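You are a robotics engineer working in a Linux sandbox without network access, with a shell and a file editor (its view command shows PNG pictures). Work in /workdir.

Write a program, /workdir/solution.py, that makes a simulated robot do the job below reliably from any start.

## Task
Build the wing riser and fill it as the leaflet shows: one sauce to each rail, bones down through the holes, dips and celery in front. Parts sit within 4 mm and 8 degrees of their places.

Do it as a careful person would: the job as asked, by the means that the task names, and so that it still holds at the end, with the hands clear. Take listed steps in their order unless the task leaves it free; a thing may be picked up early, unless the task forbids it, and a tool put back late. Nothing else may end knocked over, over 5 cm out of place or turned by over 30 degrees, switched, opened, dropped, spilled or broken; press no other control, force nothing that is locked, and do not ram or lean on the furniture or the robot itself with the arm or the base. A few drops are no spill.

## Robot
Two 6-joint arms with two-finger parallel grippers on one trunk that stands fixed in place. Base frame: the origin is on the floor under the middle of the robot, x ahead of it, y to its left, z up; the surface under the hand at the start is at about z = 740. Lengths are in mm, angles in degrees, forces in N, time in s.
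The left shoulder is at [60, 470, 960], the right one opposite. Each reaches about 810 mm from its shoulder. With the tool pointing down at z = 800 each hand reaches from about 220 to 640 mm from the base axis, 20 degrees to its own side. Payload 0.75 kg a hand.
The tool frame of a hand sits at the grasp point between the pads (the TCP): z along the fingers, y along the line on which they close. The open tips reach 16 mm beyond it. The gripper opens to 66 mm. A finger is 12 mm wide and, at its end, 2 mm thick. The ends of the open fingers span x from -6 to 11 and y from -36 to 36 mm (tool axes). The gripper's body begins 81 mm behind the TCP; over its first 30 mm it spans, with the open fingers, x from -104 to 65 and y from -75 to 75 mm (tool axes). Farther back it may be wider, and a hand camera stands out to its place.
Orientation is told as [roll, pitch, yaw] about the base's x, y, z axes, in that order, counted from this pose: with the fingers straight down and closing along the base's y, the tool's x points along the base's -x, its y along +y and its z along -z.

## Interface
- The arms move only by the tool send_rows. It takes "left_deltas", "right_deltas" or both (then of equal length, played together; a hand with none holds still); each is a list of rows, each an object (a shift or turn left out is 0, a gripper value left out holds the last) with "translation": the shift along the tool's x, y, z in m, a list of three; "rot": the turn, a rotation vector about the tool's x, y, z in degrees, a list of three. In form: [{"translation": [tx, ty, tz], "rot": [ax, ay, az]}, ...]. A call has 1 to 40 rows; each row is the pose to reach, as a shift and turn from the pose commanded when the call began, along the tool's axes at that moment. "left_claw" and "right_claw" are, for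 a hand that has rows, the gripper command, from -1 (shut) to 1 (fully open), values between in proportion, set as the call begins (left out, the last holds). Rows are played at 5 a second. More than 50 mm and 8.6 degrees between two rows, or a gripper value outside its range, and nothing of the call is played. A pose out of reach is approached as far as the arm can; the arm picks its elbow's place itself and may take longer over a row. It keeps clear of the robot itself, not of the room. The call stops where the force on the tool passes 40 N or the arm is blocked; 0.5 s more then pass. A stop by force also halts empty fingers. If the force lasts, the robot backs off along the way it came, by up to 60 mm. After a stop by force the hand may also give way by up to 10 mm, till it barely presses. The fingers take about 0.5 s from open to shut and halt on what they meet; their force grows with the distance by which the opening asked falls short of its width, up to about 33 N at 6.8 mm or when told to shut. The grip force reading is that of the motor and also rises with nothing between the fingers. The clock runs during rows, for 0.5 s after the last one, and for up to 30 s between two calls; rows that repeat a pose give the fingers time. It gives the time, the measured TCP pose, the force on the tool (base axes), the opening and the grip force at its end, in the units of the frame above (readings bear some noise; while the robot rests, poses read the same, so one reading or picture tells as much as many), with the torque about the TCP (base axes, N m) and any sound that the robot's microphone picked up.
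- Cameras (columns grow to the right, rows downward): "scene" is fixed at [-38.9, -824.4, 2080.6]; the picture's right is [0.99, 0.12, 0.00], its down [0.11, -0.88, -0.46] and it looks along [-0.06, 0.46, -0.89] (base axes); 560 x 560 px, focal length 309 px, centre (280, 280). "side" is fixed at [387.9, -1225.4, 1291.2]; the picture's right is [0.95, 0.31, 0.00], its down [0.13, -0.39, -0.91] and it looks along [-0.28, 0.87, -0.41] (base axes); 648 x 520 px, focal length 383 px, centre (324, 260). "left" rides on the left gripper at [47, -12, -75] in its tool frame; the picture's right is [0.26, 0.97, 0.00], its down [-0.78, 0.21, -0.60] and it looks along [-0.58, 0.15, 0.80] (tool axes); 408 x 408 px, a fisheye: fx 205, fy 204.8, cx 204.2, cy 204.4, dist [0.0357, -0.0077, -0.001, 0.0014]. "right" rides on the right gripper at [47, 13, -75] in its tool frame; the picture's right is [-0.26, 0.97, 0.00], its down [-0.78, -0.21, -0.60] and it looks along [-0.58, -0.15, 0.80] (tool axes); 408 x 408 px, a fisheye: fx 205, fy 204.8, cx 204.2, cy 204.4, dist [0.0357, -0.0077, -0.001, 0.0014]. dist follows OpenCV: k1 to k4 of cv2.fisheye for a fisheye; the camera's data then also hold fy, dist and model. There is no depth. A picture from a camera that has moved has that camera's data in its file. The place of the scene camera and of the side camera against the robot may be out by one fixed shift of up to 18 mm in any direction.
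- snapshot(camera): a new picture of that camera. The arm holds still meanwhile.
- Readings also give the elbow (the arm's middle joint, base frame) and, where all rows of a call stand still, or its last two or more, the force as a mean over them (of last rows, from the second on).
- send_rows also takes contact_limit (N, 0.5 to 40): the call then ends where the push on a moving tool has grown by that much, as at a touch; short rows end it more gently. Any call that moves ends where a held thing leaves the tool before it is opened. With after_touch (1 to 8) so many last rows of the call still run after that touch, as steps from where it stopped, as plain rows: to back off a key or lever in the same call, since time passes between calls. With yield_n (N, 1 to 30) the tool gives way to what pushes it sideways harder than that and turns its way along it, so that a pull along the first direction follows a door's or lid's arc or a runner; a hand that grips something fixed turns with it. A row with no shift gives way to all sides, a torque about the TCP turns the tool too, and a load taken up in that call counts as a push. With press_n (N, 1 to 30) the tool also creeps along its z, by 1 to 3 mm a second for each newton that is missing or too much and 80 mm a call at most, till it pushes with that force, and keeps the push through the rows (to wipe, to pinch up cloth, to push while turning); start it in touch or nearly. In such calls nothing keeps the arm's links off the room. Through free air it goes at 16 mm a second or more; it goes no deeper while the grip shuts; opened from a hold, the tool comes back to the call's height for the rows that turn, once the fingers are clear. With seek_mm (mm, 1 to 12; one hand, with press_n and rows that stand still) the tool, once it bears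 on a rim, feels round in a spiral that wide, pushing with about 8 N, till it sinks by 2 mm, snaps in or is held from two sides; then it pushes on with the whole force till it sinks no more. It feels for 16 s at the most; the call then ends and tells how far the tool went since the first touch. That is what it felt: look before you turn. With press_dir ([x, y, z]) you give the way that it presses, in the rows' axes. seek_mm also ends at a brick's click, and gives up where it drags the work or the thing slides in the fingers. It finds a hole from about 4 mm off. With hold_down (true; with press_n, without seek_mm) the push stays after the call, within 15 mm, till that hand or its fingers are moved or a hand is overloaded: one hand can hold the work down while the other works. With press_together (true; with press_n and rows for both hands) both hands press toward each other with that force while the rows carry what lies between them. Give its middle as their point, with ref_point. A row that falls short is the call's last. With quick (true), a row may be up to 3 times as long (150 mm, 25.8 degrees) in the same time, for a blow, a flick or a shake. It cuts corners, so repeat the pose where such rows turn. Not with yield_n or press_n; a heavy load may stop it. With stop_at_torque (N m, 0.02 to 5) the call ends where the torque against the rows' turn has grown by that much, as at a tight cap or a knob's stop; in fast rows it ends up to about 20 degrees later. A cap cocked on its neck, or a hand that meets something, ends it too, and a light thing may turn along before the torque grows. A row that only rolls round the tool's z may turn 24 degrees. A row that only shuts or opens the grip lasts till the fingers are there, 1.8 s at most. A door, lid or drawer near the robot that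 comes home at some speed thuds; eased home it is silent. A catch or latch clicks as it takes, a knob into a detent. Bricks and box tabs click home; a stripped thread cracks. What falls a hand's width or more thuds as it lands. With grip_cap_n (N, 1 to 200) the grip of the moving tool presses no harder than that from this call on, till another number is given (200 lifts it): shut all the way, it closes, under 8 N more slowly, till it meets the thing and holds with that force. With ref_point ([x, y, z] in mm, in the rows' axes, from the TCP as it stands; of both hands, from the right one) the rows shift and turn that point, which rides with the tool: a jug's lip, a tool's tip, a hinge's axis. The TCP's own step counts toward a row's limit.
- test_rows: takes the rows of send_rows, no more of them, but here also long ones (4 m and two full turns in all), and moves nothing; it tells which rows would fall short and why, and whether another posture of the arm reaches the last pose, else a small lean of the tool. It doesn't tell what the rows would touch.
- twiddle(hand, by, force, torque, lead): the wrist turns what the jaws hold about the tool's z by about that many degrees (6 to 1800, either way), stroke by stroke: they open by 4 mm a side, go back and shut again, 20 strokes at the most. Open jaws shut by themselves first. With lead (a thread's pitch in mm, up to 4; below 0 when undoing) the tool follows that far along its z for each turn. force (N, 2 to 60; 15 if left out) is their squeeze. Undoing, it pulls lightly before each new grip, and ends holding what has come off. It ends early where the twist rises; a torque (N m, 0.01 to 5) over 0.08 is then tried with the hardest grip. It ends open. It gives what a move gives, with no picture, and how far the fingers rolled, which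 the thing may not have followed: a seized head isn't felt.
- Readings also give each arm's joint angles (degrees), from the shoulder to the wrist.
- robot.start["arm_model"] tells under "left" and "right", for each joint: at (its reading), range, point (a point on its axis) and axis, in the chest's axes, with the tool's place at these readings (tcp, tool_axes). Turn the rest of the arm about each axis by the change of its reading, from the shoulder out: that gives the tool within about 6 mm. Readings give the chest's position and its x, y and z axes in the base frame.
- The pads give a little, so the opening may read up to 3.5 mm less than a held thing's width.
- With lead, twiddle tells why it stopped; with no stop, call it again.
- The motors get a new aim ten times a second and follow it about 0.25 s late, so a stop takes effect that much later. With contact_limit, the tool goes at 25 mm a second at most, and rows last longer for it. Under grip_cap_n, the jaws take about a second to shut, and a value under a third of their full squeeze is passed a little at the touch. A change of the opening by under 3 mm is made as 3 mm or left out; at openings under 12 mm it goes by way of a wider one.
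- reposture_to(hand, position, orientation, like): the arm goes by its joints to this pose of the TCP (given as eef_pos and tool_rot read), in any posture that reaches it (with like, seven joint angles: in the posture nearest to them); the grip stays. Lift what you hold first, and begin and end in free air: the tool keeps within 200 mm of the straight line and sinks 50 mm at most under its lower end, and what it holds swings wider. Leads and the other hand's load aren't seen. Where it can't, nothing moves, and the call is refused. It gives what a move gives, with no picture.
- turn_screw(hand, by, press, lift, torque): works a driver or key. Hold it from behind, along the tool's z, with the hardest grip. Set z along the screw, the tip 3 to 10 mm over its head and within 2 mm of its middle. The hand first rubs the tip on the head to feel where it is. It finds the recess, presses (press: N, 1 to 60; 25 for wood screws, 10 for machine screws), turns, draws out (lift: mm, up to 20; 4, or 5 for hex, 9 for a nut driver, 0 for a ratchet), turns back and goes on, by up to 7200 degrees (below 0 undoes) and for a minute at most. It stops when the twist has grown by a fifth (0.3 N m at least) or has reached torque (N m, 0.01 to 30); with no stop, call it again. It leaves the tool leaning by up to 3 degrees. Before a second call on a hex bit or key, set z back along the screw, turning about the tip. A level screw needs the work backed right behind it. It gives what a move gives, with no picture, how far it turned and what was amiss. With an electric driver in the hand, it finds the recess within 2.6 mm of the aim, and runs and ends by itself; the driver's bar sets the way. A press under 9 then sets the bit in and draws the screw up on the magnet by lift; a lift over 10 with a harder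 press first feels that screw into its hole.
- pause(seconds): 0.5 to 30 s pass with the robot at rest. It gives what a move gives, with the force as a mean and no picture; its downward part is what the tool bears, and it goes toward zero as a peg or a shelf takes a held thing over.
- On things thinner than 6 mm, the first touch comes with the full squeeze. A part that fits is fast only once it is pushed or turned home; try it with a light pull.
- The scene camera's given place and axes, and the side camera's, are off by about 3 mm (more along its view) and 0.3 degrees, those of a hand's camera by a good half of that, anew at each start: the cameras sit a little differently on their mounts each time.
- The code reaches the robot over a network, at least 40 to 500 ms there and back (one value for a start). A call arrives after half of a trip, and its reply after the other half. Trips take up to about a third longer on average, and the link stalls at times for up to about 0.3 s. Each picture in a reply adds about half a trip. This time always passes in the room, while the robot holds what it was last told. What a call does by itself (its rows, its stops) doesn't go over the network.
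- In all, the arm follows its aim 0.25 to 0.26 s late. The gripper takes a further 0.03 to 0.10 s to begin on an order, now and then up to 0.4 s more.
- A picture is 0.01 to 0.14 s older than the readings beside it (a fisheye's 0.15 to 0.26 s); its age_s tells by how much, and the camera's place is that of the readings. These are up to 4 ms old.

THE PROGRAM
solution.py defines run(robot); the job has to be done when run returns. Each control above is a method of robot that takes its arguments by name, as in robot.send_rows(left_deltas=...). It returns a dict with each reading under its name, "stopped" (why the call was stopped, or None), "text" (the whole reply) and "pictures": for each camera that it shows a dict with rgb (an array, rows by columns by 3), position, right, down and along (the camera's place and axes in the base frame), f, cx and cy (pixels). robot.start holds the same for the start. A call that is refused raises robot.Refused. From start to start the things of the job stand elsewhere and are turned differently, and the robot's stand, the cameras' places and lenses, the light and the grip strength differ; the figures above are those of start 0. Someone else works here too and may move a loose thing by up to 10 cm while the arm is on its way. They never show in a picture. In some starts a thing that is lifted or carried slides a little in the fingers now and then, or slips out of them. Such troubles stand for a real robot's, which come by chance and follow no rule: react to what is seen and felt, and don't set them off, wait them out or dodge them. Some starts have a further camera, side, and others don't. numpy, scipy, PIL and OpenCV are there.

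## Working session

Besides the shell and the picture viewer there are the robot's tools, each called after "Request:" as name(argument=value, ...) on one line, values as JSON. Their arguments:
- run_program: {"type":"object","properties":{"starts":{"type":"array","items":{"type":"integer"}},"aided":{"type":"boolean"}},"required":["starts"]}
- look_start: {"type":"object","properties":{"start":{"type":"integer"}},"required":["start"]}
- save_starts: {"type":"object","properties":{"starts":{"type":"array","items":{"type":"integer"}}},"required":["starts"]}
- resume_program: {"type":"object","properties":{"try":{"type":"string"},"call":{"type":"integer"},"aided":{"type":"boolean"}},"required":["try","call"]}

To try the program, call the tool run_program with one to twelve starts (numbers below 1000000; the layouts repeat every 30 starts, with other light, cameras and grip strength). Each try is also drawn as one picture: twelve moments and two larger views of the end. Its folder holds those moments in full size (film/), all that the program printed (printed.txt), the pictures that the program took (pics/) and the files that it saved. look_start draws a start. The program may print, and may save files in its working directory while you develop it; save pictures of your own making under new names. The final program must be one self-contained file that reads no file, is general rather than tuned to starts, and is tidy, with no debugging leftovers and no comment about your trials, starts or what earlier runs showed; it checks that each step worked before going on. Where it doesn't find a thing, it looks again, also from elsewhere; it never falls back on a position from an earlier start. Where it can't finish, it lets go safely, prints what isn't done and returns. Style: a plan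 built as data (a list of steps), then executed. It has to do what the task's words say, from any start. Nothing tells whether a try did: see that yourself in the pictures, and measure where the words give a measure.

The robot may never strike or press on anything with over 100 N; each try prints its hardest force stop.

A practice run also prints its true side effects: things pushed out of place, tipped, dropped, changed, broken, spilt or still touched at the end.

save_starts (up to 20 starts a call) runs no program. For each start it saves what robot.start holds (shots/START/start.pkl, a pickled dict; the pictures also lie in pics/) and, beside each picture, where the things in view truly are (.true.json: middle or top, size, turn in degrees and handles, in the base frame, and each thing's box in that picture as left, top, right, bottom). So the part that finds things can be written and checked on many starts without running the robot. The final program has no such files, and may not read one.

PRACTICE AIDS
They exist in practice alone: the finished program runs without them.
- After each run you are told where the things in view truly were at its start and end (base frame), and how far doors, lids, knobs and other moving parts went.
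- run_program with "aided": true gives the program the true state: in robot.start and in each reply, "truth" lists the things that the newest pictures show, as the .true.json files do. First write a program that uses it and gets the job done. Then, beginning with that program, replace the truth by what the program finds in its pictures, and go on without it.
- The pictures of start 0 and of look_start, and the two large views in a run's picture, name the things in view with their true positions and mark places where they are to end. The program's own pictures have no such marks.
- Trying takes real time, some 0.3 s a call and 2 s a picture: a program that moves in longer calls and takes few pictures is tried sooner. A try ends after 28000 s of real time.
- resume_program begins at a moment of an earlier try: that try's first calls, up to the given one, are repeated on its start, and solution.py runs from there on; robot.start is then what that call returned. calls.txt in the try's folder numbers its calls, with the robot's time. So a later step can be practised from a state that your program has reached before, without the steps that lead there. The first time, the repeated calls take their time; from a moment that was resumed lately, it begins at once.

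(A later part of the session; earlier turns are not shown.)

```bash
cd /workdir; cat src/a_geometry.py src/b_shapes.py
```

```text
"""Build the wing riser and fill it as the leaflet shows.

The hand cameras match models of the parts to their pictures.  One Kalman filter holds
the poses of the parts together with the errors of both arms, so every picture also
calibrates the arm that took it.  Lengths are in mm, angles in degrees.
"""
import functools
import itertools
from collections import namedtuple

import cv2
import numpy as np
from scipy.spatial.transform import Rotation

# ---------------------------------------------------------------- geometry

X, Y, Z = np.eye(3)
RAD = np.pi / 180
TABLE = 740.0
AROUND = np.array([0 * X, 11 * X, -11 * X, 11 * Y, -11 * Y])


def unit(v):
    v = np.asarray(v, float)
    return v / (np.linalg.norm(v, axis=-1, keepdims=True) + 1e-12)


def skew(v):
    return np.array([[0, -v[2], v[1]], [v[2], 0, -v[0]], [-v[1], v[0], 0]])


def rot(vector):
    """Rotation matrix of a rotation vector."""
    return cv2.Rodrigues(np.asarray(vector, float) * RAD)[0]


def rotvec(matrix):
    return Rotation.from_matrix(matrix).as_rotvec() / RAD


def angle(a, b):
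    return np.arccos(np.clip(unit(a) @ unit(b), -1, 1)) / RAD


def wrap(degrees):
    return (degrees + 180) % 360 - 180


def pose(place=(0, 0, 0), turn=None):
    m = np.eye(4)
    m[:3, 3] = place
    if turn is not None:
        m[:3, :3] = turn if np.ndim(turn) == 2 else rot(turn)
    return m


def inverse(m):
    return pose(-m[:3, :3].T @ m[:3, 3], m[:3, :3].T)


def apply(m, points):
    return np.asarray(points, float) @ m[:3, :3].T + m[:3, 3]


def shifted(m, by):
    return pose(by) @ m


def turned(m, vector, about):
    r = rot(vector)
    return pose(about - r @ about, r) @ m


def small_pose(twist):
    """Pose of a twist: a rotation vector, then a shift."""
    return pose(twist[3:], twist[:3])


def twist_of(m):
    return np.r_[rotvec(m[:3, :3]), m[:3, 3]]


def adjoint(m):
    """Carries a twist given in the frame m over to the frame in which m is given."""
    r = m[:3, :3]
    a = np.zeros((6, 6))
    a[:3, :3] = a[3:, 3:] = r
    a[3:, :3] = skew(m[:3, 3]) @ r * RAD
    return a


def blend(a, b, share):
    return pose(a[:3, 3] + share * (b[:3, 3] - a[:3, 3]),
                rot(share * rotvec(b[:3, :3] @ a[:3, :3].T)) @ a[:3, :3])


def frame(z_axis, y_hint, place=(0, 0, 0)):
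    z = unit(z_axis)
    x = unit(np.cross(y_hint, z))
    return pose(place, np.c_[x, np.cross(z, x), z])


def heading(degrees):
    return np.array([np.cos(degrees * RAD), np.sin(degrees * RAD), 0])


def bearing(v):
    return np.arctan2(v[1], v[0]) / RAD


# ---------------------------------------------------------------- kinematics

FINGERS_DOWN = np.diag([-1.0, 1, -1])
UPPER_ARM, UPPER_ARM_BEND, FOREARM, HAND = 305.85, 11.23, 300.0, 199.75
SIDE = {"left": -1, "right": 1}
OTHER = {"left": "right", "right": "left"}


def shoulder(hand):
    return np.array([60, -470.0 * SIDE[hand], 960])


def forward(hand, q):
    """The tool's pose, and each joint's axis and a point on it."""
    s = SIDE[hand]
    waist = rot(Z * s * q[0])
    forearm = waist @ rot(Y * (q[1] + q[2]))
    rolled = forearm @ rot(Z * s * q[3])
    tool = rolled @ rot(Y * q[4]) @ rot(Z * s * q[5])
    root = shoulder(hand)
    elbow = root + waist @ rot(Y * (q[1] + UPPER_ARM_BEND))[:, 2] * UPPER_ARM
    wrist = elbow + forearm[:, 2] * FOREARM
    axes = np.array([s * Z, waist[:, 1], waist[:, 1], s * forearm[:, 2], rolled[:, 1], s * tool[:, 2]])
    points = np.array([root, root, elbow, wrist, wrist, wrist])
    return pose(wrist + tool[:, 2] * HAND, tool), axes, points


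def solve(hand, tools):
    """Joint angles for tool poses (..., 4, 4), with the wrist bent forward; NaN where out of reach."""
    s = SIDE[hand]
    w = tools[..., :3, 3] - tools[..., :3, 2] * HAND - shoulder(hand)
    d = np.linalg.norm(w, axis=-1)
    waist = np.arctan2(w[..., 1], w[..., 0])
    with np.errstate(invalid="ignore"):
        line = np.arccos(w[..., 2] / d)
        upper = line - np.arccos((UPPER_ARM ** 2 + d * d - FOREARM ** 2) / (2 * UPPER_ARM * d))
        fore = line + np.arccos((FOREARM ** 2 + d * d - UPPER_ARM ** 2) / (2 * FOREARM * d))
    cw, sw, cf, sf = np.cos(waist), np.sin(waist), np.cos(fore), np.sin(fore)
    to_forearm = np.stack([np.stack([cf * cw, cf * sw, -sf], -1), np.stack([-sw, cw, 0 * sw], -1),
                           np.stack([sf * cw, sf * sw, cf], -1)], -2)
    m = to_forearm @ tools[..., :3, :3]
    upper = upper - UPPER_ARM_BEND * RAD
    return np.stack([s * waist, upper, fore - upper, s * np.arctan2(m[..., 1, 2], m[..., 0, 2]),
                     np.arccos(np.clip(m[..., 2, 2], -1, 1)), s * np.arctan2(m[..., 2, 1], -m[..., 2, 0])], -1) / RAD


# ---------------------------------------------------------------- the parts' shapes

CUES = ("walnut", "wood", "light", "yellow", "brown", "red", "bone", "green", "pale", "any")
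BOX, BALL, DRUM = range(3)


class Shape:
    """Edge samples for the cameras, and solids for occlusion and clearance.

    A sample is a point with the normals of its two faces and the colour cue of its inside.
    It counts where it lies on the outline; a rim counts whenever its first face is in view.
    """

    def __init__(self, roughness=0.15, heart=0.0):
        self.roughness, self.heart = roughness, heart * Z
        self.samples, self.solids = [], []

    def sample(self, point, first, second, cue, rim=False):
        self.samples.append([*point, *unit(first), *unit(second), CUES.index(cue), rim])

    def line(self, a, b, first, second, cue, rim=False, step=3.0):
        a, b = np.array(a, float), np.array(b, float)
        length = np.linalg.norm(b - a)
        for t in np.linspace(2, length - 2, max(int(length / step), 1)):
            self.sample(a + (b - a) * t / length, first, second, cue, rim)

    def prism(self, outline, u, v, low, high, cue, step=3.0):
        """An anticlockwise outline in the plane of u and v, drawn out along their cross product."""
        w = np.cross(u, v)
        corners = [a * u + b * v for a, b in outline]
        ends = corners[1:] + corners[:1]
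        normals = [np.cross(b - a, w) for a, b in zip(corners, ends)]
        for i, (a, b) in enumerate(zip(corners, ends)):
            self.line(a + low * w, b + low * w, -w, normals[i], cue, step=step)
            self.line(a + high * w, b + high * w, w, normals[i], cue, step=step)
            if np.cross(normals[i - 1], normals[i]) @ w > 0:
                self.line(a + low * w, a + high * w, normals[i - 1], normals[i], cue, step=step)

    def lathe(self, foot, profile, cue, around=24, step=3.0):
        """An upright body of revolution; the profile lists (radius, height) from the bottom up."""
        profile = np.array(profile, float)
        spans = np.diff(profile, axis=0)
        normals = unit(spans[:, ::-1] * [1, -1])
        half = 180 / around
        for a in np.arange(around) * 2 * half:
            def lift(flat, off=0.0):
                return flat[0] * heading(a + off) + flat[1] * Z
            for i, span in enumerate(spans):
                if i and normals[i - 1, 0] * normals[i, 1] > normals[i - 1, 1] * normals[i, 0]:
                    self.sample(foot + lift(profile[i]), lift(normals[i - 1]), lift(normals[i]), cue)
                count = int(round(abs(span[1]) / step))
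                for t in (np.arange(count) + 0.5) / max(count, 1):
                    self.sample(foot + lift(profile[i] + t * span), lift(normals[i], -half), lift(normals[i], half), cue)

    def round_hole(self, centre, radius, count):
        for a in np.arange(count) * 360 / count:
            self.sample(centre + radius * heading(a), Z, -heading(a), "light", rim=True)

    def square_hole(self, x0, x1, y0, y1, z):
        corners = np.array([[x0, y0, z], [x1, y0, z], [x1, y1, z], [x0, y1, z]])
        for a, b in zip(corners, np.roll(corners, -1, 0)):
            self.line(a, b, Z, np.cross(Z, b - a), "light", rim=True, step=4)

    def solid(self, low, high, form=BOX):
        """A box, or the ball or upright drum that fits it."""
        low, high = np.array(low, float), np.array(high, float)
        self.solids.append([*(low + high) / 2, *np.abs(high - low) / 2, form])

    def done(self):
        table, solids = np.array(self.samples).reshape(-1, 11), np.array(self.solids)
        self.points, self.first, self.second = table[:, :3], table[:, 3:6], table[:, 6:9]
        self.cue, self.rim = table[:, 9].astype(int), table[:, 10] > 0
        self.centres, self.halves, self.forms = solids[:, :3], solids[:, 3:6], solids[:, 6]
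        self.cloud = self.points[np.unique(np.round(self.points / 5), axis=0, return_index=True)[1]]
        self.low, self.high = (self.centres - self.halves).min(0), (self.centres + self.halves).max(0)
        self.middle, self.radius = (self.low + self.high) / 2, np.linalg.norm(self.high - self.low) / 2
        return self

    def outline(self, eye):
        """The samples that count as seen from here, and the way outward from each, across the line of sight."""
        view = unit(eye - self.points)
        a, b = (self.first * view).sum(1), (self.second * view).sum(1)
        index = np.flatnonzero(np.where(self.rim, a > 0.2, a * b < 0))
        a, b = a[index, None], b[index, None]
        return index, unit((self.second[index] * a - self.first[index] * b) * np.sign(a))

    def distance(self, points):
        """How far each point lies outside the solids."""
        nearest = np.full(len(points), np.inf)
        for centre, half, form in zip(self.centres, self.halves, self.forms):
            d = np.abs(points - centre)
            if form == BALL:
                gap = np.linalg.norm(d, axis=1) * (1 - 1 / (np.linalg.norm(d / half, axis=1) + 1e-9))
            else:
                d = d - half if form == BOX else np.c_[np.hypot(d[:, 0], d[:, 1]), d[:, 2]] - half[1:]
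                gap = np.linalg.norm(np.maximum(d, 0), axis=1) + np.minimum(d.max(1), 0)
            nearest = np.minimum(nearest, gap)
        return nearest


def rectangle(x, y):
    return [(-x, -y), (x, -y), (x, y), (-x, y)]


# The board's frame lies in the middle of its top, with x to its back.  The other frames lie
# under the middle of the part, but a lollipop's is in its meat, with the bone along -z.
BOARD_THICKNESS = 20.0
RISER_X, GROOVE_Y, GROOVE_DEPTH = 40.0, 98.0, 12.0
FRONT_X, POCKET_PITCH, POCKET_DEPTH, CELERY_Y = -78.0, 62.0, 5.0, 115.0
STEP_RUN, STEP_TOPS, PEG_HEIGHT = 46.0, (61.6, 81.6, 101.6), 15.4
RAIL_THICKNESS, HOLE_PITCH = 10.0, 58.0
PAN_HEIGHT = 16.0
MEAT_RADIUS, MEAT_SEAT, BONE_END = 17.3, 20.7, 64.3
CUP_RADIUS, CUP_HEIGHT = 24.4, 31.0
TRAY = TABLE + 4


def board_shape():
    s = Shape()
    s.prism(rectangle(120, 135), X, Y, -BOARD_THICKNESS, 0, "walnut", step=4)
    for side in (-1, 1):
        s.square_hole(RISER_X - 69.7, RISER_X + 69.7, side * GROOVE_Y - 5.35, side * GROOVE_Y + 5.35, 0)
        s.square_hole(FRONT_X - 37.2, FRONT_X + 37.2, side * CELERY_Y - 11.65, side * CELERY_Y + 11.65, 0)
    for k in (-1, 0, 1):
        s.round_hole(np.array([FRONT_X, k * POCKET_PITCH, 0]), 22.7, 28)
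    s.solid((-120, -135, -BOARD_THICKNESS), (120, 135, 0))
    return s.done()


def side_shape():
    s = Shape(heart=50)
    low, middle, high = STEP_TOPS
    s.prism([(-69, 0), (69, 0), (69, high), (23, high), (23, middle), (-23, middle), (-23, low), (-69, low)],
            X, Z, -4.5, 4.5, "wood")
    for k, top in enumerate(STEP_TOPS):
        x = (k - 1) * STEP_RUN
        s.solid((x - 23, -4.5, 0), (x + 23, 4.5, top))
        s.solid((x - 4, -4, top), (x + 4, 4, top + PEG_HEIGHT), DRUM)
        s.lathe(np.array([x, 0, top]), [(4, 2), (4, 12), (2.8, 14.4), (0, 15.4)], "wood", around=12)
    return s.done()


def rail_shape():
    s = Shape(heart=RAIL_THICKNESS)
    s.prism(rectangle(18, 113), X, Y, 0, RAIL_THICKNESS, "wood")
    for k in (-1, 0, 1):
        s.round_hole(np.array([0, k * HOLE_PITCH, RAIL_THICKNESS]), 7.7, 16)
    for k in (-1, 1):
        s.round_hole(np.array([0, k * GROOVE_Y, RAIL_THICKNESS]), 4.75, 12)
    for k in (-1, 1):
        s.solid((k * 7.7, -113, 0), (k * 18, 113, RAIL_THICKNESS))
        s.solid((-18, k * 7.7, 0), (18, k * (HOLE_PITCH - 7.7), RAIL_THICKNESS))
        s.solid((-18, k * (HOLE_PITCH + 7.7), 0), (18, k * 113, RAIL_THICKNESS))
    return s.done()


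def pan_shape():
    s = Shape(roughness=0.4)
    for k in (-1, 1):
        s.line((k * 65, -72, 15), (k * 65, 72, 15), Z, k * X, "light", rim=True)
        s.line((-52, k * 85, 15), (52, k * 85, 15), Z, k * Y, "light", rim=True)
        s.solid((k * 63.5 - 1.5, -83, 0), (k * 63.5 + 1.5, 83, PAN_HEIGHT))
        s.solid((-63, k * 83.5 - 1.5, 0), (63, k * 83.5 + 1.5, PAN_HEIGHT))
    s.solid((-63, -83, 0), (63, 83, 1.5))
    return s.done()


def lollipop_shape(colour):
    s = Shape(roughness=0.6)
    s.lathe(np.zeros(3), [(5, -23), (10, -18.5), (13.5, -13.5), (16, -8), (MEAT_RADIUS, 0), (16.4, 6.5), (14, 11.5),
                          (9.5, 16.3), (4.5, 18.4), (0, 18.8)], colour)
    s.lathe(np.zeros(3), [(0, -BONE_END), (4.3, -63.7), (5.3, -60), (5.1, -56), (4.2, -51), (4.3, -25)], "bone", around=16)
    s.solid((-MEAT_RADIUS, -MEAT_RADIUS, -22), (MEAT_RADIUS, MEAT_RADIUS, 20), BALL)
    s.solid((-4.6, -4.6, -BONE_END), (4.6, 4.6, -18), DRUM)
    return s.done()


def cup_shape(colour):
    """Its glossy wall mirrors what is around, so only the rim and the dip go by colour."""
    s = Shape(roughness=0.35, heart=25)
    s.lathe(np.zeros(3), [(0, 0), (20.5, 0), (22.8, 25)], "any", around=36, step=5)
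    for out in map(heading, range(0, 360, 8)):
        s.sample(CUP_RADIUS * out + (CUP_HEIGHT - 1) * Z, Z, out, "any" if colour == "pale" else colour, rim=True)
        if colour == "pale":
            s.sample(20.7 * out + 25 * Z, Z, out, colour)
    s.solid((-23.5, -23.5, 0), (23.5, 23.5, CUP_HEIGHT), DRUM)
    return s.done()


def tray_shape(bearers):
    s = Shape()
    s.solid((-165, -140, 0), (165, 140, TRAY - TABLE))
    for k in (-1, 1):
        s.solid((k * 160, -140, 0), (k * 165, 140, 12))
        s.solid((-165, k * 135, 0), (165, k * 140, 12))
        if bearers:
            s.solid((-4, k * 64, 0), (152, k * 72, 12))
    return s.done()


def rests_shape():
    """What a lollipop lies on, in a frame on the tray under its meat, with the bone along -x."""
    s = Shape()
    s.solid((-53, -8, 0), (-47, 8, 9))
    for y in (-12.5, 12.5):
        s.solid((-8, y - 1.5, 0), (7, y + 1.5, 4))
    return s.done()


def celery_shape():
    s = Shape(roughness=0.4, heart=5)
    s.prism([(-4.5, 0), (4.5, 0), (9, 5), (9, 10), (-9, 10), (-9, 5)], Y, Z, -33, 33, "green")
    s.solid((-33, -8.5, 0), (33, 8.5, 9.5))
    return s.done()


# The hand in tool axes: sections of a finger (z, then x from and to, then y outward from the pad), and its boxes.
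FINGER = np.array([(17, 0, 8, 0, 2.5), (0, -6, 11, 1, 8.5), (-33, -16, 18.5, 5, 21), (-41, -19, 25, 6, 27),
                   (-53, -22, 26, 6, 27), (-81, -17, 19, 6, 27)])
HAND_BOXES = [((-27, -76, -102), (27, 76, -68)), ((25, -26, -98), (68, 26, -74)),
              ((-106, -23, -128), (-25, 23, -80)), ((-38, -38, -235), (38, 38, -102))]
OPEN = 66.0


def finger_section(z):
    return [np.interp(-z, -FINGER[:, 0], column) for column in FINGER[:, 1:].T]


def box_surface(low, high, step):
    lines = [np.linspace(a, b, int(np.ceil((b - a) / step)) + 1) for a, b in zip(low, high)]
    points = np.stack(np.meshgrid(*lines), -1).reshape(-1, 3)
    return points[((points == low) | (points == high)).any(1)]


def finger_surface(depths, step):
    return np.vstack([box_surface((x0, y0, z), (x1, y1, z), step) for z in depths for x0, x1, y0, y1 in [finger_section(z)]])


FINGER_POINTS = np.vstack([finger_surface(np.arange(17, -20, -4), 5), finger_surface(np.arange(-25, -70, -8), 11)])
BODY_OUTLINE = np.vstack([box_surface(*box, 60) for box in HAND_BOXES])
BODY_POINTS = np.vstack([box_surface(*box, step) for box, step in zip(HAND_BOXES, (11, 12, 12, 19))])


def hand_points(opening):
    finger = FINGER_POINTS + Y * opening / 2
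    return np.vstack([finger, finger * [1, -1, 1], BODY_POINTS])


@functools.lru_cache(None)
def hand_shape(opening):
    s = Shape()
    for box in HAND_BOXES:
        s.solid(*box)
    for side, (near, far) in itertools.product((-1, 1), [(17, 5), (5, -10), (-10, -25), (-25, -38), (-38, -68)]):
        x0, x1, y0, y1 = finger_section((near + 2 * far) / 3)
        s.solid((x0, side * (y0 + opening / 2), far), (x1, side * (y1 + opening / 2), near))
    return s.done()


def forearm_shape():
    s = Shape()
    s.solid((-36, -36, -FOREARM), (36, 36, 0), DRUM)
    s.done().cloud = box_surface((-28, -28, -FOREARM), (28, 28, 0), 30)
    return s


FOREARM_SHAPE = forearm_shape()

# The trays and the rests on them, from the counter under the middle rail and under the middle piece of meat.
FIXTURES = {
    "rail": [(tray_shape(bearers=True), pose((-74, 0, 0)))],
    "lollipop": [(tray_shape(bearers=False), pose((-21, -52, 0)))]
    + [(rests_shape(), pose((x, y, TRAY - TABLE))) for x in (-100, 0, 100) for y in (-60, 0, 60)],
}
```

```bash
cd /workdir; cat src/c_vision.py src/d_world.py
```

```text
# ---------------------------------------------------------------- pictures

BODY_EDGE = unit([-0.19, 0, -1])


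def ramp(value, zero, one):
    return np.clip((value - zero) / (one - zero), 0, 1)


def grey_point(rgb):
    """A camera's colour cast, taken from the grey room."""
    smooth = cv2.GaussianBlur(rgb, (0, 0), 1).astype(np.float32)
    grey = smooth[(rgb.max(2) < 235) & (rgb.min(2) > 80)]
    return np.median(grey / grey[:, 1:2], axis=0)


def colour_cues(rgb, grey):
    """For each of CUES a map of how surely a pixel is that material, and one of whether it may be, in shade or glare."""
    smooth = cv2.GaussianBlur(rgb.astype(np.float32), (0, 0), 0.8)
    burnt = ramp(smooth.min(2, keepdims=True), 235, 252)
    f = np.log(smooth / (grey + (1 - grey) * burnt) + 6).astype(np.float32)
    u, v = f[..., 0] - f[..., 1], f[..., 1] - f[..., 2]
    hue, strength, level = np.arctan2(v, u) / RAD, np.hypot(u, v), f.mean(2)

    def band(value, a, b, c, d):
        return ramp(value, a, b) * ramp(value, d, c)

    sure = {
        "walnut": band(hue, 5, 20, 43, 50) * band(strength, 0.04, 0.1, 0.52, 0.62) * ramp(level, 2.8, 3.3),
        "wood": band(hue, 40, 47, 92, 102) * band(strength, 0.1, 0.18, 0.7, 0.85),
        "light": level * 2,
        "yellow": band(hue, 60, 68, 95, 105) * ramp(strength, 0.35, 0.55),
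        "brown": band(hue, -20, 0, 30, 40) * band(strength, 0.1, 0.2, 0.6, 0.75),
        "red": band(hue, -15, -3, 28, 36) * ramp(strength, 0.4, 0.62),
        "bone": band(hue, 36, 48, 92, 108) * band(strength, 0.06, 0.14, 0.4, 0.55) * ramp(level, 3.9, 4.4),
        "green": band(hue, 92, 101, 150, 170) * ramp(strength, 0.1, 0.22),
        "pale": band(hue, 55, 72, 115, 135) * band(strength, 0.02, 0.06, 0.18, 0.25) * ramp(level, 4.3, 4.7),
    }
    possible = {
        "yellow": band(hue, 48, 58, 100, 112) * ramp(strength, 0.12, 0.28),
        "brown": np.maximum(band(hue, -35, -15, 42, 54) * band(strength, 0.03, 0.09, 0.7, 0.85), ramp(level, 4.1, 3.7)),
        "red": band(hue, -20, -8, 32, 42) * ramp(strength, 0.22, 0.4),
        "bone": band(hue, 28, 40, 100, 115) * band(strength, 0.03, 0.09, 0.64, 0.78),
        "green": band(hue, 78, 90, 155, 175) * ramp(strength, 0.06, 0.15),
    }
    return [np.stack([maps.get(name, 0 * level) for name in CUES]).astype(np.float32) for maps in (sure, possible)]


class Picture:
    """A hand camera's picture, with its fisheye lens and a mask for the hand's own fingers."""

    def __init__(self, data, grey, mount, width):
        self.rgb = data["rgb"]
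        self.focal = np.array([data["f"], data.get("fy", data["f"])])
        self.centre = np.array([data["cx"], data["cy"]])
        self.dist = np.asarray(data["dist"], float)
        self.colour = cv2.GaussianBlur(self.rgb.astype(np.float32), (0, 0), 0.6)
        self.cues, self.hints = colour_cues(self.rgb, grey)
        self.clear = self.clear_of_hand(inverse(mount), width)

    def project(self, points):
        off = np.hypot(points[..., 0], points[..., 1]) + 1e-9
        theta = np.minimum(np.arctan2(off, points[..., 2]), 1.7)
        bent = theta * np.polyval([*self.dist[::-1], 1], theta ** 2)
        return points[..., :2] * (bent / off)[..., None] * self.focal + self.centre

    def rays(self, pixels):
        flat = (np.asarray(pixels, float) - self.centre) / self.focal
        theta = bent = np.linalg.norm(flat, axis=-1, keepdims=True) + 1e-9
        for _ in range(5):
            theta = bent / np.polyval([*self.dist[::-1], 1], theta ** 2)
        return np.concatenate([flat / bent * np.sin(theta), np.cos(theta)], -1)

    def clear_of_hand(self, to_camera, width):
        mask = np.zeros(self.rgb.shape[:2], np.uint8)
        cv2.circle(mask, tuple(np.round(self.centre).astype(int).tolist()), int(1.13 * self.focal[0]), 1, -1)
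        for side, depths in itertools.product((-1, 1), [(17, 0, -16, -33), (-33, -41, -53, -81)]):
            finger = (finger_surface(depths, 8) + Y * width / 2) * [1, side, 1]
            pixels = np.round(self.project(apply(to_camera, finger))).astype(np.int32)
            cv2.fillConvexPoly(mask, cv2.convexHull(pixels), 0)
        rows, columns = np.indices(mask.shape)
        mask[self.rays(np.dstack([columns, rows])) @ (to_camera[:3, :3] @ BODY_EDGE) > 0] = 0
        mask[[0, -1]] = mask[:, [0, -1]] = 0
        return cv2.erode(mask, np.ones((5, 5), np.uint8)).astype(np.float32)


def lookup(image, pixels):
    """The image's values at an array of pixels, 0 outside it."""
    flat = np.asarray(pixels, np.float32)
    return cv2.remap(image, flat if flat.ndim == 3 else flat[None], None, cv2.INTER_LINEAR)[slice(None) if flat.ndim == 3 else 0]


def hidden(points, eye, bodies):
    """Which points lie behind one of the bodies, each a shape and its pose."""
    out = np.zeros(len(points), bool)
    for shape, where in bodies:
        back = inverse(where)
        start = apply(back, eye)
        way = apply(back, points) - start
        reach = 1 - 1.0 / np.linalg.norm(way, axis=1)
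        nearest = np.clip(((shape.middle - start) * way).sum(1) / (way * way).sum(1), 0, 1)
        near = np.flatnonzero(np.linalg.norm(start + way * nearest[:, None] - shape.middle, axis=1) < shape.radius)
        if not len(near):
            continue
        for centre, half, form in zip(shape.centres, shape.halves, shape.forms):
            scale = half * {BALL: 0.92, DRUM: [0.7, 0.7, 1], BOX: 1}[form] - 0.3
            o, d = (start - centre) / scale, way[near] / scale + 1e-12
            if form == BALL:
                t = np.clip(-(d @ o) / (d * d).sum(1), 0, reach[near])
                out[near] |= np.linalg.norm(o + d * t[:, None], axis=1) < 1
            else:
                a, b = (-1 - o) / d, (1 - o) / d
                enter, leave = np.minimum(a, b).max(1), np.maximum(a, b).min(1)
                out[near] |= (enter < leave) & (enter < reach[near]) & (leave > 0)
    return out


Match = namedtuple("Match", "twist information seen edges inside misfit")
NO_MATCH = Match(None, None, 0, 0.0, 0.0, 0.0)
SPREAD = np.random.default_rng(0).standard_normal((400, 6))


class Outline:
    """The visible edge samples of a shape at one pose, and the edges that the picture has near them."""

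    def __init__(self, picture, shape, in_camera, others, covariance):
        eye = inverse(in_camera)[:3, 3]
        index, outward = shape.outline(eye)
        pixels = picture.project(apply(in_camera, shape.points[index]))
        kept = np.unique(np.round(pixels / 3.5), axis=0, return_index=True)[1]
        kept = kept[lookup(picture.clear, pixels[kept]) > 0.99] if len(kept) else kept
        kept = kept[~hidden(apply(in_camera, shape.points[index[kept]]), np.zeros(3), others + [(shape, in_camera)])]
        self.count = len(kept)
        if self.count < 6:
            return
        index, outward = index[kept], outward[kept]
        points = shape.points[index]
        along = np.cross(outward, unit(eye - points))
        self.pixels = picture.project(apply(in_camera, points))
        tangent = unit(picture.project(apply(in_camera, points + 0.05 * along)) - self.pixels)
        self.normal = tangent[:, ::-1] * [1, -1]
        gain = ((picture.project(apply(in_camera, points + 0.05 * outward)) - self.pixels) * self.normal).sum(1) / 0.05
        self.normal *= np.sign(gain)[:, None]
        self.gain = np.abs(gain)
        self.slope = np.c_[np.cross(points, outward) * RAD, outward] * self.gain[:, None]
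        self.spread = np.sqrt(np.einsum("ij,jk,ik->i", self.slope, covariance, self.slope))
        self.cue, self.index = shape.cue[index], index
        self.search(picture, int(np.clip(3 * np.percentile(self.spread, 80) + 3, 4, 45)))

    def search(self, picture, reach):
        steps = np.arange(-reach - 3, reach + 4)
        across = self.pixels[:, None] + self.normal[:, None] * steps[:, None]
        sideways = self.normal[:, None, ::-1] * [1, -1]
        colour = sum(lookup(picture.colour, across + k * sideways) for k in (-1, 0, 1)) / 3
        cues = np.zeros((2, *across.shape[:2]), np.float32)
        for k in np.unique(self.cue):
            cues[:, self.cue == k] = [lookup(maps[k], across[self.cue == k]) for maps in (picture.cues, picture.hints)]
        clear = lookup(picture.clear, across) > 0.99
        change = np.linalg.norm(colour[:, 2:] - colour[:, :-2], axis=2)
        before, here, after = change[:, 1:-3], change[:, 2:-2], change[:, 3:-1]
        inner, outer = (cues[..., :-6] + cues[..., 1:-5]) / 2, (cues[..., 6:] + cues[..., 5:-1]) / 2
        peak = (here >= before) & (here > after) & clear[:, 1:-5] & clear[:, 5:-1]
        fitting = np.maximum(ramp(inner - outer, 0.12, 0.5).max(0), 0.7 * inner[1] * ramp(here, 6, 26))
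        self.strength = peak * ramp(here, 4, 16) * np.where(self.cue[:, None] == CUES.index("any"), 0.8, fitting)
        self.offset = steps[3:-3] + np.clip((before - after) / (2 * (before - 2 * here + after) - 1e-6), -0.5, 0.5)
        self.inner, self.outer, self.reach = inner.max(0), outer.max(0), reach

    def scores(self, shifts, blur):
        """How well the edges agree with each row of predicted shifts."""
        soft = np.zeros_like(self.strength)
        size = int(2.5 * blur) + 1
        padded = np.pad(self.strength, ((0, 0), (size, size)))
        for k in range(-size, size + 1):
            soft = np.maximum(soft, padded[:, size + k:padded.shape[1] - size + k] * np.exp(-0.5 * (k / blur) ** 2))
        column = np.clip(np.round(shifts).astype(int) + self.reach, 0, 2 * self.reach)
        return soft[np.arange(self.count), column].sum(-1)

    def refine(self, twist, prior, stiffness, noise, widths):
        """Robust least squares against a prior twist; gives the twist, its information and each sample's share."""
        rows = np.arange(self.count)
        for width in widths:
            shift = self.slope @ twist
            share = self.strength / (1 + ((self.offset - shift[:, None]) / (width * noise[:, None])) ** 2) ** 2
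            best = share.argmax(1)
            share, target = share[rows, best], self.offset[rows, best]
            weighted = self.slope * (share / (max(width / 2, 1) * noise) ** 2)[:, None]
            information = weighted.T @ self.slope
            twist = np.linalg.solve(information + stiffness, weighted.T @ target + stiffness @ prior)
        return twist, information, share


def match(picture, shape, in_camera, others, covariance):
    """Fit a shape to a picture; the covariance and the twist found are in the shape's frame."""
    stiffness = np.linalg.inv(covariance)
    total, spread = np.zeros(6), covariance
    for _ in range(4):
        outline = Outline(picture, shape, in_camera @ small_pose(total), others, spread)
        if outline.count < 6:
            return NO_MATCH
        noise = np.hypot(0.6, shape.roughness * outline.gain)
        width = np.percentile(outline.spread, 70)
        starts = [np.zeros(6)]
        if width > 1.5:
            tries = SPREAD @ np.linalg.cholesky(spread).T
            score = outline.scores(tries @ outline.slope.T, max(1.2, width / 3)) - (SPREAD ** 2).sum(1)
            starts += list(tries[np.argsort(-score)[:4]])
        widths = np.geomspace(max(width, 3), 2, 8)
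        fits = [outline.refine(start, -total, stiffness, noise, widths) for start in starts]
        step, information, share = max(fits, key=lambda f: f[2].sum() - 0.5 * (total + f[0]) @ stiffness @ (total + f[0]))
        total = twist_of(small_pose(total) @ small_pose(step))
        shift = outline.slope @ step
        if np.abs(shift).max() < 2.5:
            break
        spread = 6 * np.linalg.inv(information + 5 * stiffness)
    at = np.arange(outline.count), np.clip(np.round(shift).astype(int) + outline.reach, 0, 2 * outline.reach)
    coloured, fits = ~np.isin(outline.cue, [CUES.index("light"), CUES.index("any")]), share > 0.25
    telling = fits | ~coloured | (np.minimum(outline.inner[at], outline.outer[at]) < 0.6)
    return Match(total, information, int(telling.sum()), fits.sum() / max(telling.sum(), 1),
                 outline.inner[at][coloured].mean() if coloured.any() else 1.0, total @ stiffness @ total)


# ---------------------------------------------------------------- the filter

# An arm's errors: joint offsets, sag under its weight, the camera's mount, the stand, and play in the joints.
OFFSET, SAG, MOUNT, STAND, PLAY = slice(0, 6), slice(6, 10), slice(10, 16), slice(16, 22), slice(22, 28)
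ARM_SPREAD = np.r_[1.0, 1.0, 1.0, 3.5, 3.5, 3.5, [1.2] * 4, [0.2] * 3, 1.3, 1.3, 2.5, 0.4, 0.4, 0.1, [2.5] * 3,
                   0.07, 0.09, 0.11, 0.25, 0.2, 0.2]
PICTURE_FLOOR = np.diag([0.08] * 6) ** 2
MISFIT = 27


def spread_of(*sigmas):
    return np.diag(np.square(sigmas, dtype=float))


def level_spread(where, sigmas):
    """A spread given about and along the room's axes, in the frame of a thing at this pose."""
    change = adjoint(pose(turn=where[:3, :3].T))
    return change @ spread_of(*sigmas) @ change.T


class Thing:
    """A part, with its pose in the frame of its parent: the room (None), a hand, or another part."""

    def __init__(self, kind, shape, states, colour=None):
        self.kind, self.shape, self.states, self.colour = kind, shape, states, colour
        self.parent, self.local = None, np.eye(4)
        self.step, self.views, self.grip, self.origin = None, 0, None, None
        self.misses, self.hunches = [], []

    def __str__(self):
        return f"{self.colour} {self.kind}" if self.colour else self.kind


class World:
    """An extended Kalman filter over the errors of both arms and the poses of the parts."""

    def __init__(self, mounts, joints):
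        self.mounts, self.joints = mounts, dict(joints)
        self.errors = {hand: np.zeros(len(ARM_SPREAD)) for hand in SIDE}
        self.states = {hand: np.arange(len(ARM_SPREAD)) + k * len(ARM_SPREAD) for k, hand in enumerate(SIDE)}
        self.covariance = spread_of(*ARM_SPREAD, *ARM_SPREAD)
        self.things, self.widths = [], dict.fromkeys(SIDE, OPEN)

    # ------------------------------------------------------------ arms

    @staticmethod
    def bending(hand, q):
        """How far each unit of sag turns each joint."""
        tool, axes, points = forward(hand, q)
        masses = [(apply(tool, -110 * Z), 1.0, 4), (points[3], 0.5, 2), (points[2], 1.0, 1)]
        table = np.zeros((6, 4))
        for joint, scale in zip(range(1, 5), (1000, 400, 90, 90)):
            moment = sum(mass * (at - points[joint]) for at, mass, last in masses if joint <= last)
            table[joint, joint - 1] = (moment[1] * -axes[joint, 0] + moment[0] * axes[joint, 1]) / scale
        return table

    def stand(self, hand):
        root = pose(shoulder(hand))
        return root @ small_pose(self.errors[hand][STAND]) @ inverse(root)

    def joint_error(self, hand, q):
        e = self.errors[hand]
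        return e[OFFSET] + e[PLAY] + self.bending(hand, q) @ e[SAG]

    def tool(self, hand, q=None):
        """Where the tool truly is at these joint readings."""
        q = self.joints[hand] if q is None else q
        return self.stand(hand) @ forward(hand, q + self.joint_error(hand, q))[0]

    def readings_for(self, hand, tool):
        """The joint readings at which the tool truly is at this pose; NaN out of reach."""
        true = solve(hand, inverse(self.stand(hand)) @ tool)
        if np.isnan(true).any():
            return true
        return true - self.joint_error(hand, true - self.joint_error(hand, true))

    def mount(self, hand):
        return self.mounts[hand] @ small_pose(self.errors[hand][MOUNT])

    def camera(self, hand):
        return self.tool(hand) @ self.mount(hand)

    def moved(self, hand, q, shaken=False):
        """Take new joint readings; the play is drawn anew as far as the joints have turned."""
        kept = np.exp(-np.abs(q - self.joints[hand]).sum() / 25 - 2 * shaken) * 0.97
        play = self.states[hand][PLAY]
        self.errors[hand][PLAY] *= kept
        self.covariance[play] *= kept
        self.covariance[:, play] *= kept
        self.covariance[play, play] += (1 - kept ** 2) * ARM_SPREAD[PLAY] ** 2
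        self.joints[hand] = q

    # ------------------------------------------------------------ poses and their slopes

    def where(self, node):
        if node is None:
            return np.eye(4)
        return self.tool(node) if node in SIDE else self.where(node.parent) @ node.local

    def slope(self, node):
        """How the node's pose, as a twist in the base frame, changes with the filter's states."""
        if node is None:
            return np.zeros((6, len(self.covariance)))
        if node not in SIDE:
            slope = self.slope(node.parent)
            slope[:, node.states] = adjoint(self.where(node))
            return slope
        q, states, slope = self.joints[node], self.states[node], self.slope(None)
        _, axes, points = forward(node, q + self.joint_error(node, q))
        joints = np.vstack([axes.T, np.cross(points, axes).T * RAD])
        slope[:, states[OFFSET]] = slope[:, states[PLAY]] = joints
        slope[:, states[SAG]] = joints @ self.bending(node, q)
        slope[:, states[STAND]] = adjoint(pose(shoulder(node)))
        return slope

    def camera_slope(self, hand):
        slope = self.slope(hand)
        slope[:, self.states[hand][MOUNT]] = adjoint(self.camera(hand))
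        return slope

    def doubt(self, node, against, at):
        """The covariance of the node's pose against another's, as a twist in the frame `at`."""
        slope = adjoint(inverse(at)) @ (self.slope(node) - self.slope(against))
        return slope @ self.covariance @ slope.T

    # ------------------------------------------------------------ things

    def create(self, kind, shape, colour=None):
        """A thing that has its states in the filter, but is not among the things found yet."""
        count = len(self.covariance)
        self.covariance = np.pad(self.covariance, (0, 6))
        return Thing(kind, shape, np.arange(count, count + 6), colour)

    def put(self, thing, parent, local, spread):
        """Forget what was known of the thing, and start from this pose."""
        thing.parent, thing.local = parent, local
        self.covariance[thing.states] = self.covariance[:, thing.states] = 0
        self.loosen(thing, spread)

    def loosen(self, thing, spread):
        self.covariance[np.ix_(thing.states, thing.states)] += spread

    def attach(self, thing, parent):
        """Let the thing ride on another parent from where it is."""
        where = self.where(thing)
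        change = np.eye(len(self.covariance))
        change[thing.states] = adjoint(inverse(where)) @ (self.slope(thing) - self.slope(parent))
        self.covariance = change @ self.covariance @ change.T
        thing.parent, thing.local = parent, inverse(self.where(parent)) @ where

    def forearm(self, hand, q=None):
        _, axes, points = forward(hand, self.joints[hand] if q is None else q)
        return frame(SIDE[hand] * axes[3], axes[1], points[3])

    def bodies(self, hand, without=()):
        """The shapes and poses of all that is about a hand, with the other arm."""
        other = OTHER[hand]
        return ([(thing.shape, self.where(thing)) for thing in self.things if thing not in without]
                + [(hand_shape(round(self.widths[other])), self.tool(other)), (FOREARM_SHAPE, self.forearm(other))])

    def held(self, hand):
        return next((thing for thing in self.things if thing.parent == hand), None)

    def grasps(self, hand):
        """Whether the fingers still stand as far apart as their load is wide."""
        return self.widths[hand] > max(self.held(hand).grip.width - 6.5, 0.8)

    # ------------------------------------------------------------ measurements

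    def correct(self, slope, information, pull, shrink=True):
        """Take in a measurement of slope @ states, given in information form."""
        shared = self.covariance @ slope.T
        gain = shared @ np.linalg.inv(np.eye(len(pull)) + information @ slope @ shared)
        step = gain @ pull
        for hand in SIDE:
            self.errors[hand] += step[self.states[hand]]
        for thing in self.things:
            thing.local = thing.local @ small_pose(step[thing.states])
        if shrink:
            self.covariance -= gain @ information @ shared.T
            self.covariance = (self.covariance + self.covariance.T) / 2

    def pin(self, thing, against, local, sigmas):
        """Take in that the thing has this pose in another's frame, within these sigmas of its own twist."""
        where = self.where(thing)
        slope = adjoint(inverse(where)) @ (self.slope(thing) - self.slope(against))
        information = np.diag(1 / np.square(sigmas, dtype=float))
        self.correct(slope, information, information @ twist_of(inverse(where) @ self.where(against) @ local))

    def compare(self, hand, picture, thing, extra=0.0):
        """Match the thing to the picture without taking the result in."""
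        camera, where = self.camera(hand), self.where(thing)
        slope = adjoint(inverse(where)) @ (self.slope(thing) - self.camera_slope(hand))
        spread = slope @ self.covariance @ slope.T + PICTURE_FLOOR + extra
        others = [(shape, inverse(camera) @ at) for shape, at in self.bodies(hand, [thing])]
        return match(picture, thing.shape, inverse(camera) @ where, others, spread), slope, spread

    def observe(self, hand, picture, thing, edges=0.45, inside=0.55):
        """Match the thing to the picture and take the result in, if it fits; gives the match and whether it did."""
        for again in (True, True, False):
            found, slope, spread = self.compare(hand, picture, thing)
            if found.seen < 12 or found.edges < edges or found.inside < inside or found.misfit > MISFIT:
                return found, False
            pull = (found.information + np.linalg.inv(spread)) @ found.twist
            damping = np.linalg.inv(np.eye(6) + found.information @ PICTURE_FLOOR)
            far = again and (np.abs(found.twist[:3]).max() > 3 or np.abs(found.twist[3:]).max() > 12)
            self.correct(slope, damping @ found.information, damping @ pull, shrink=not far)
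            if not far:
                return found, True
```

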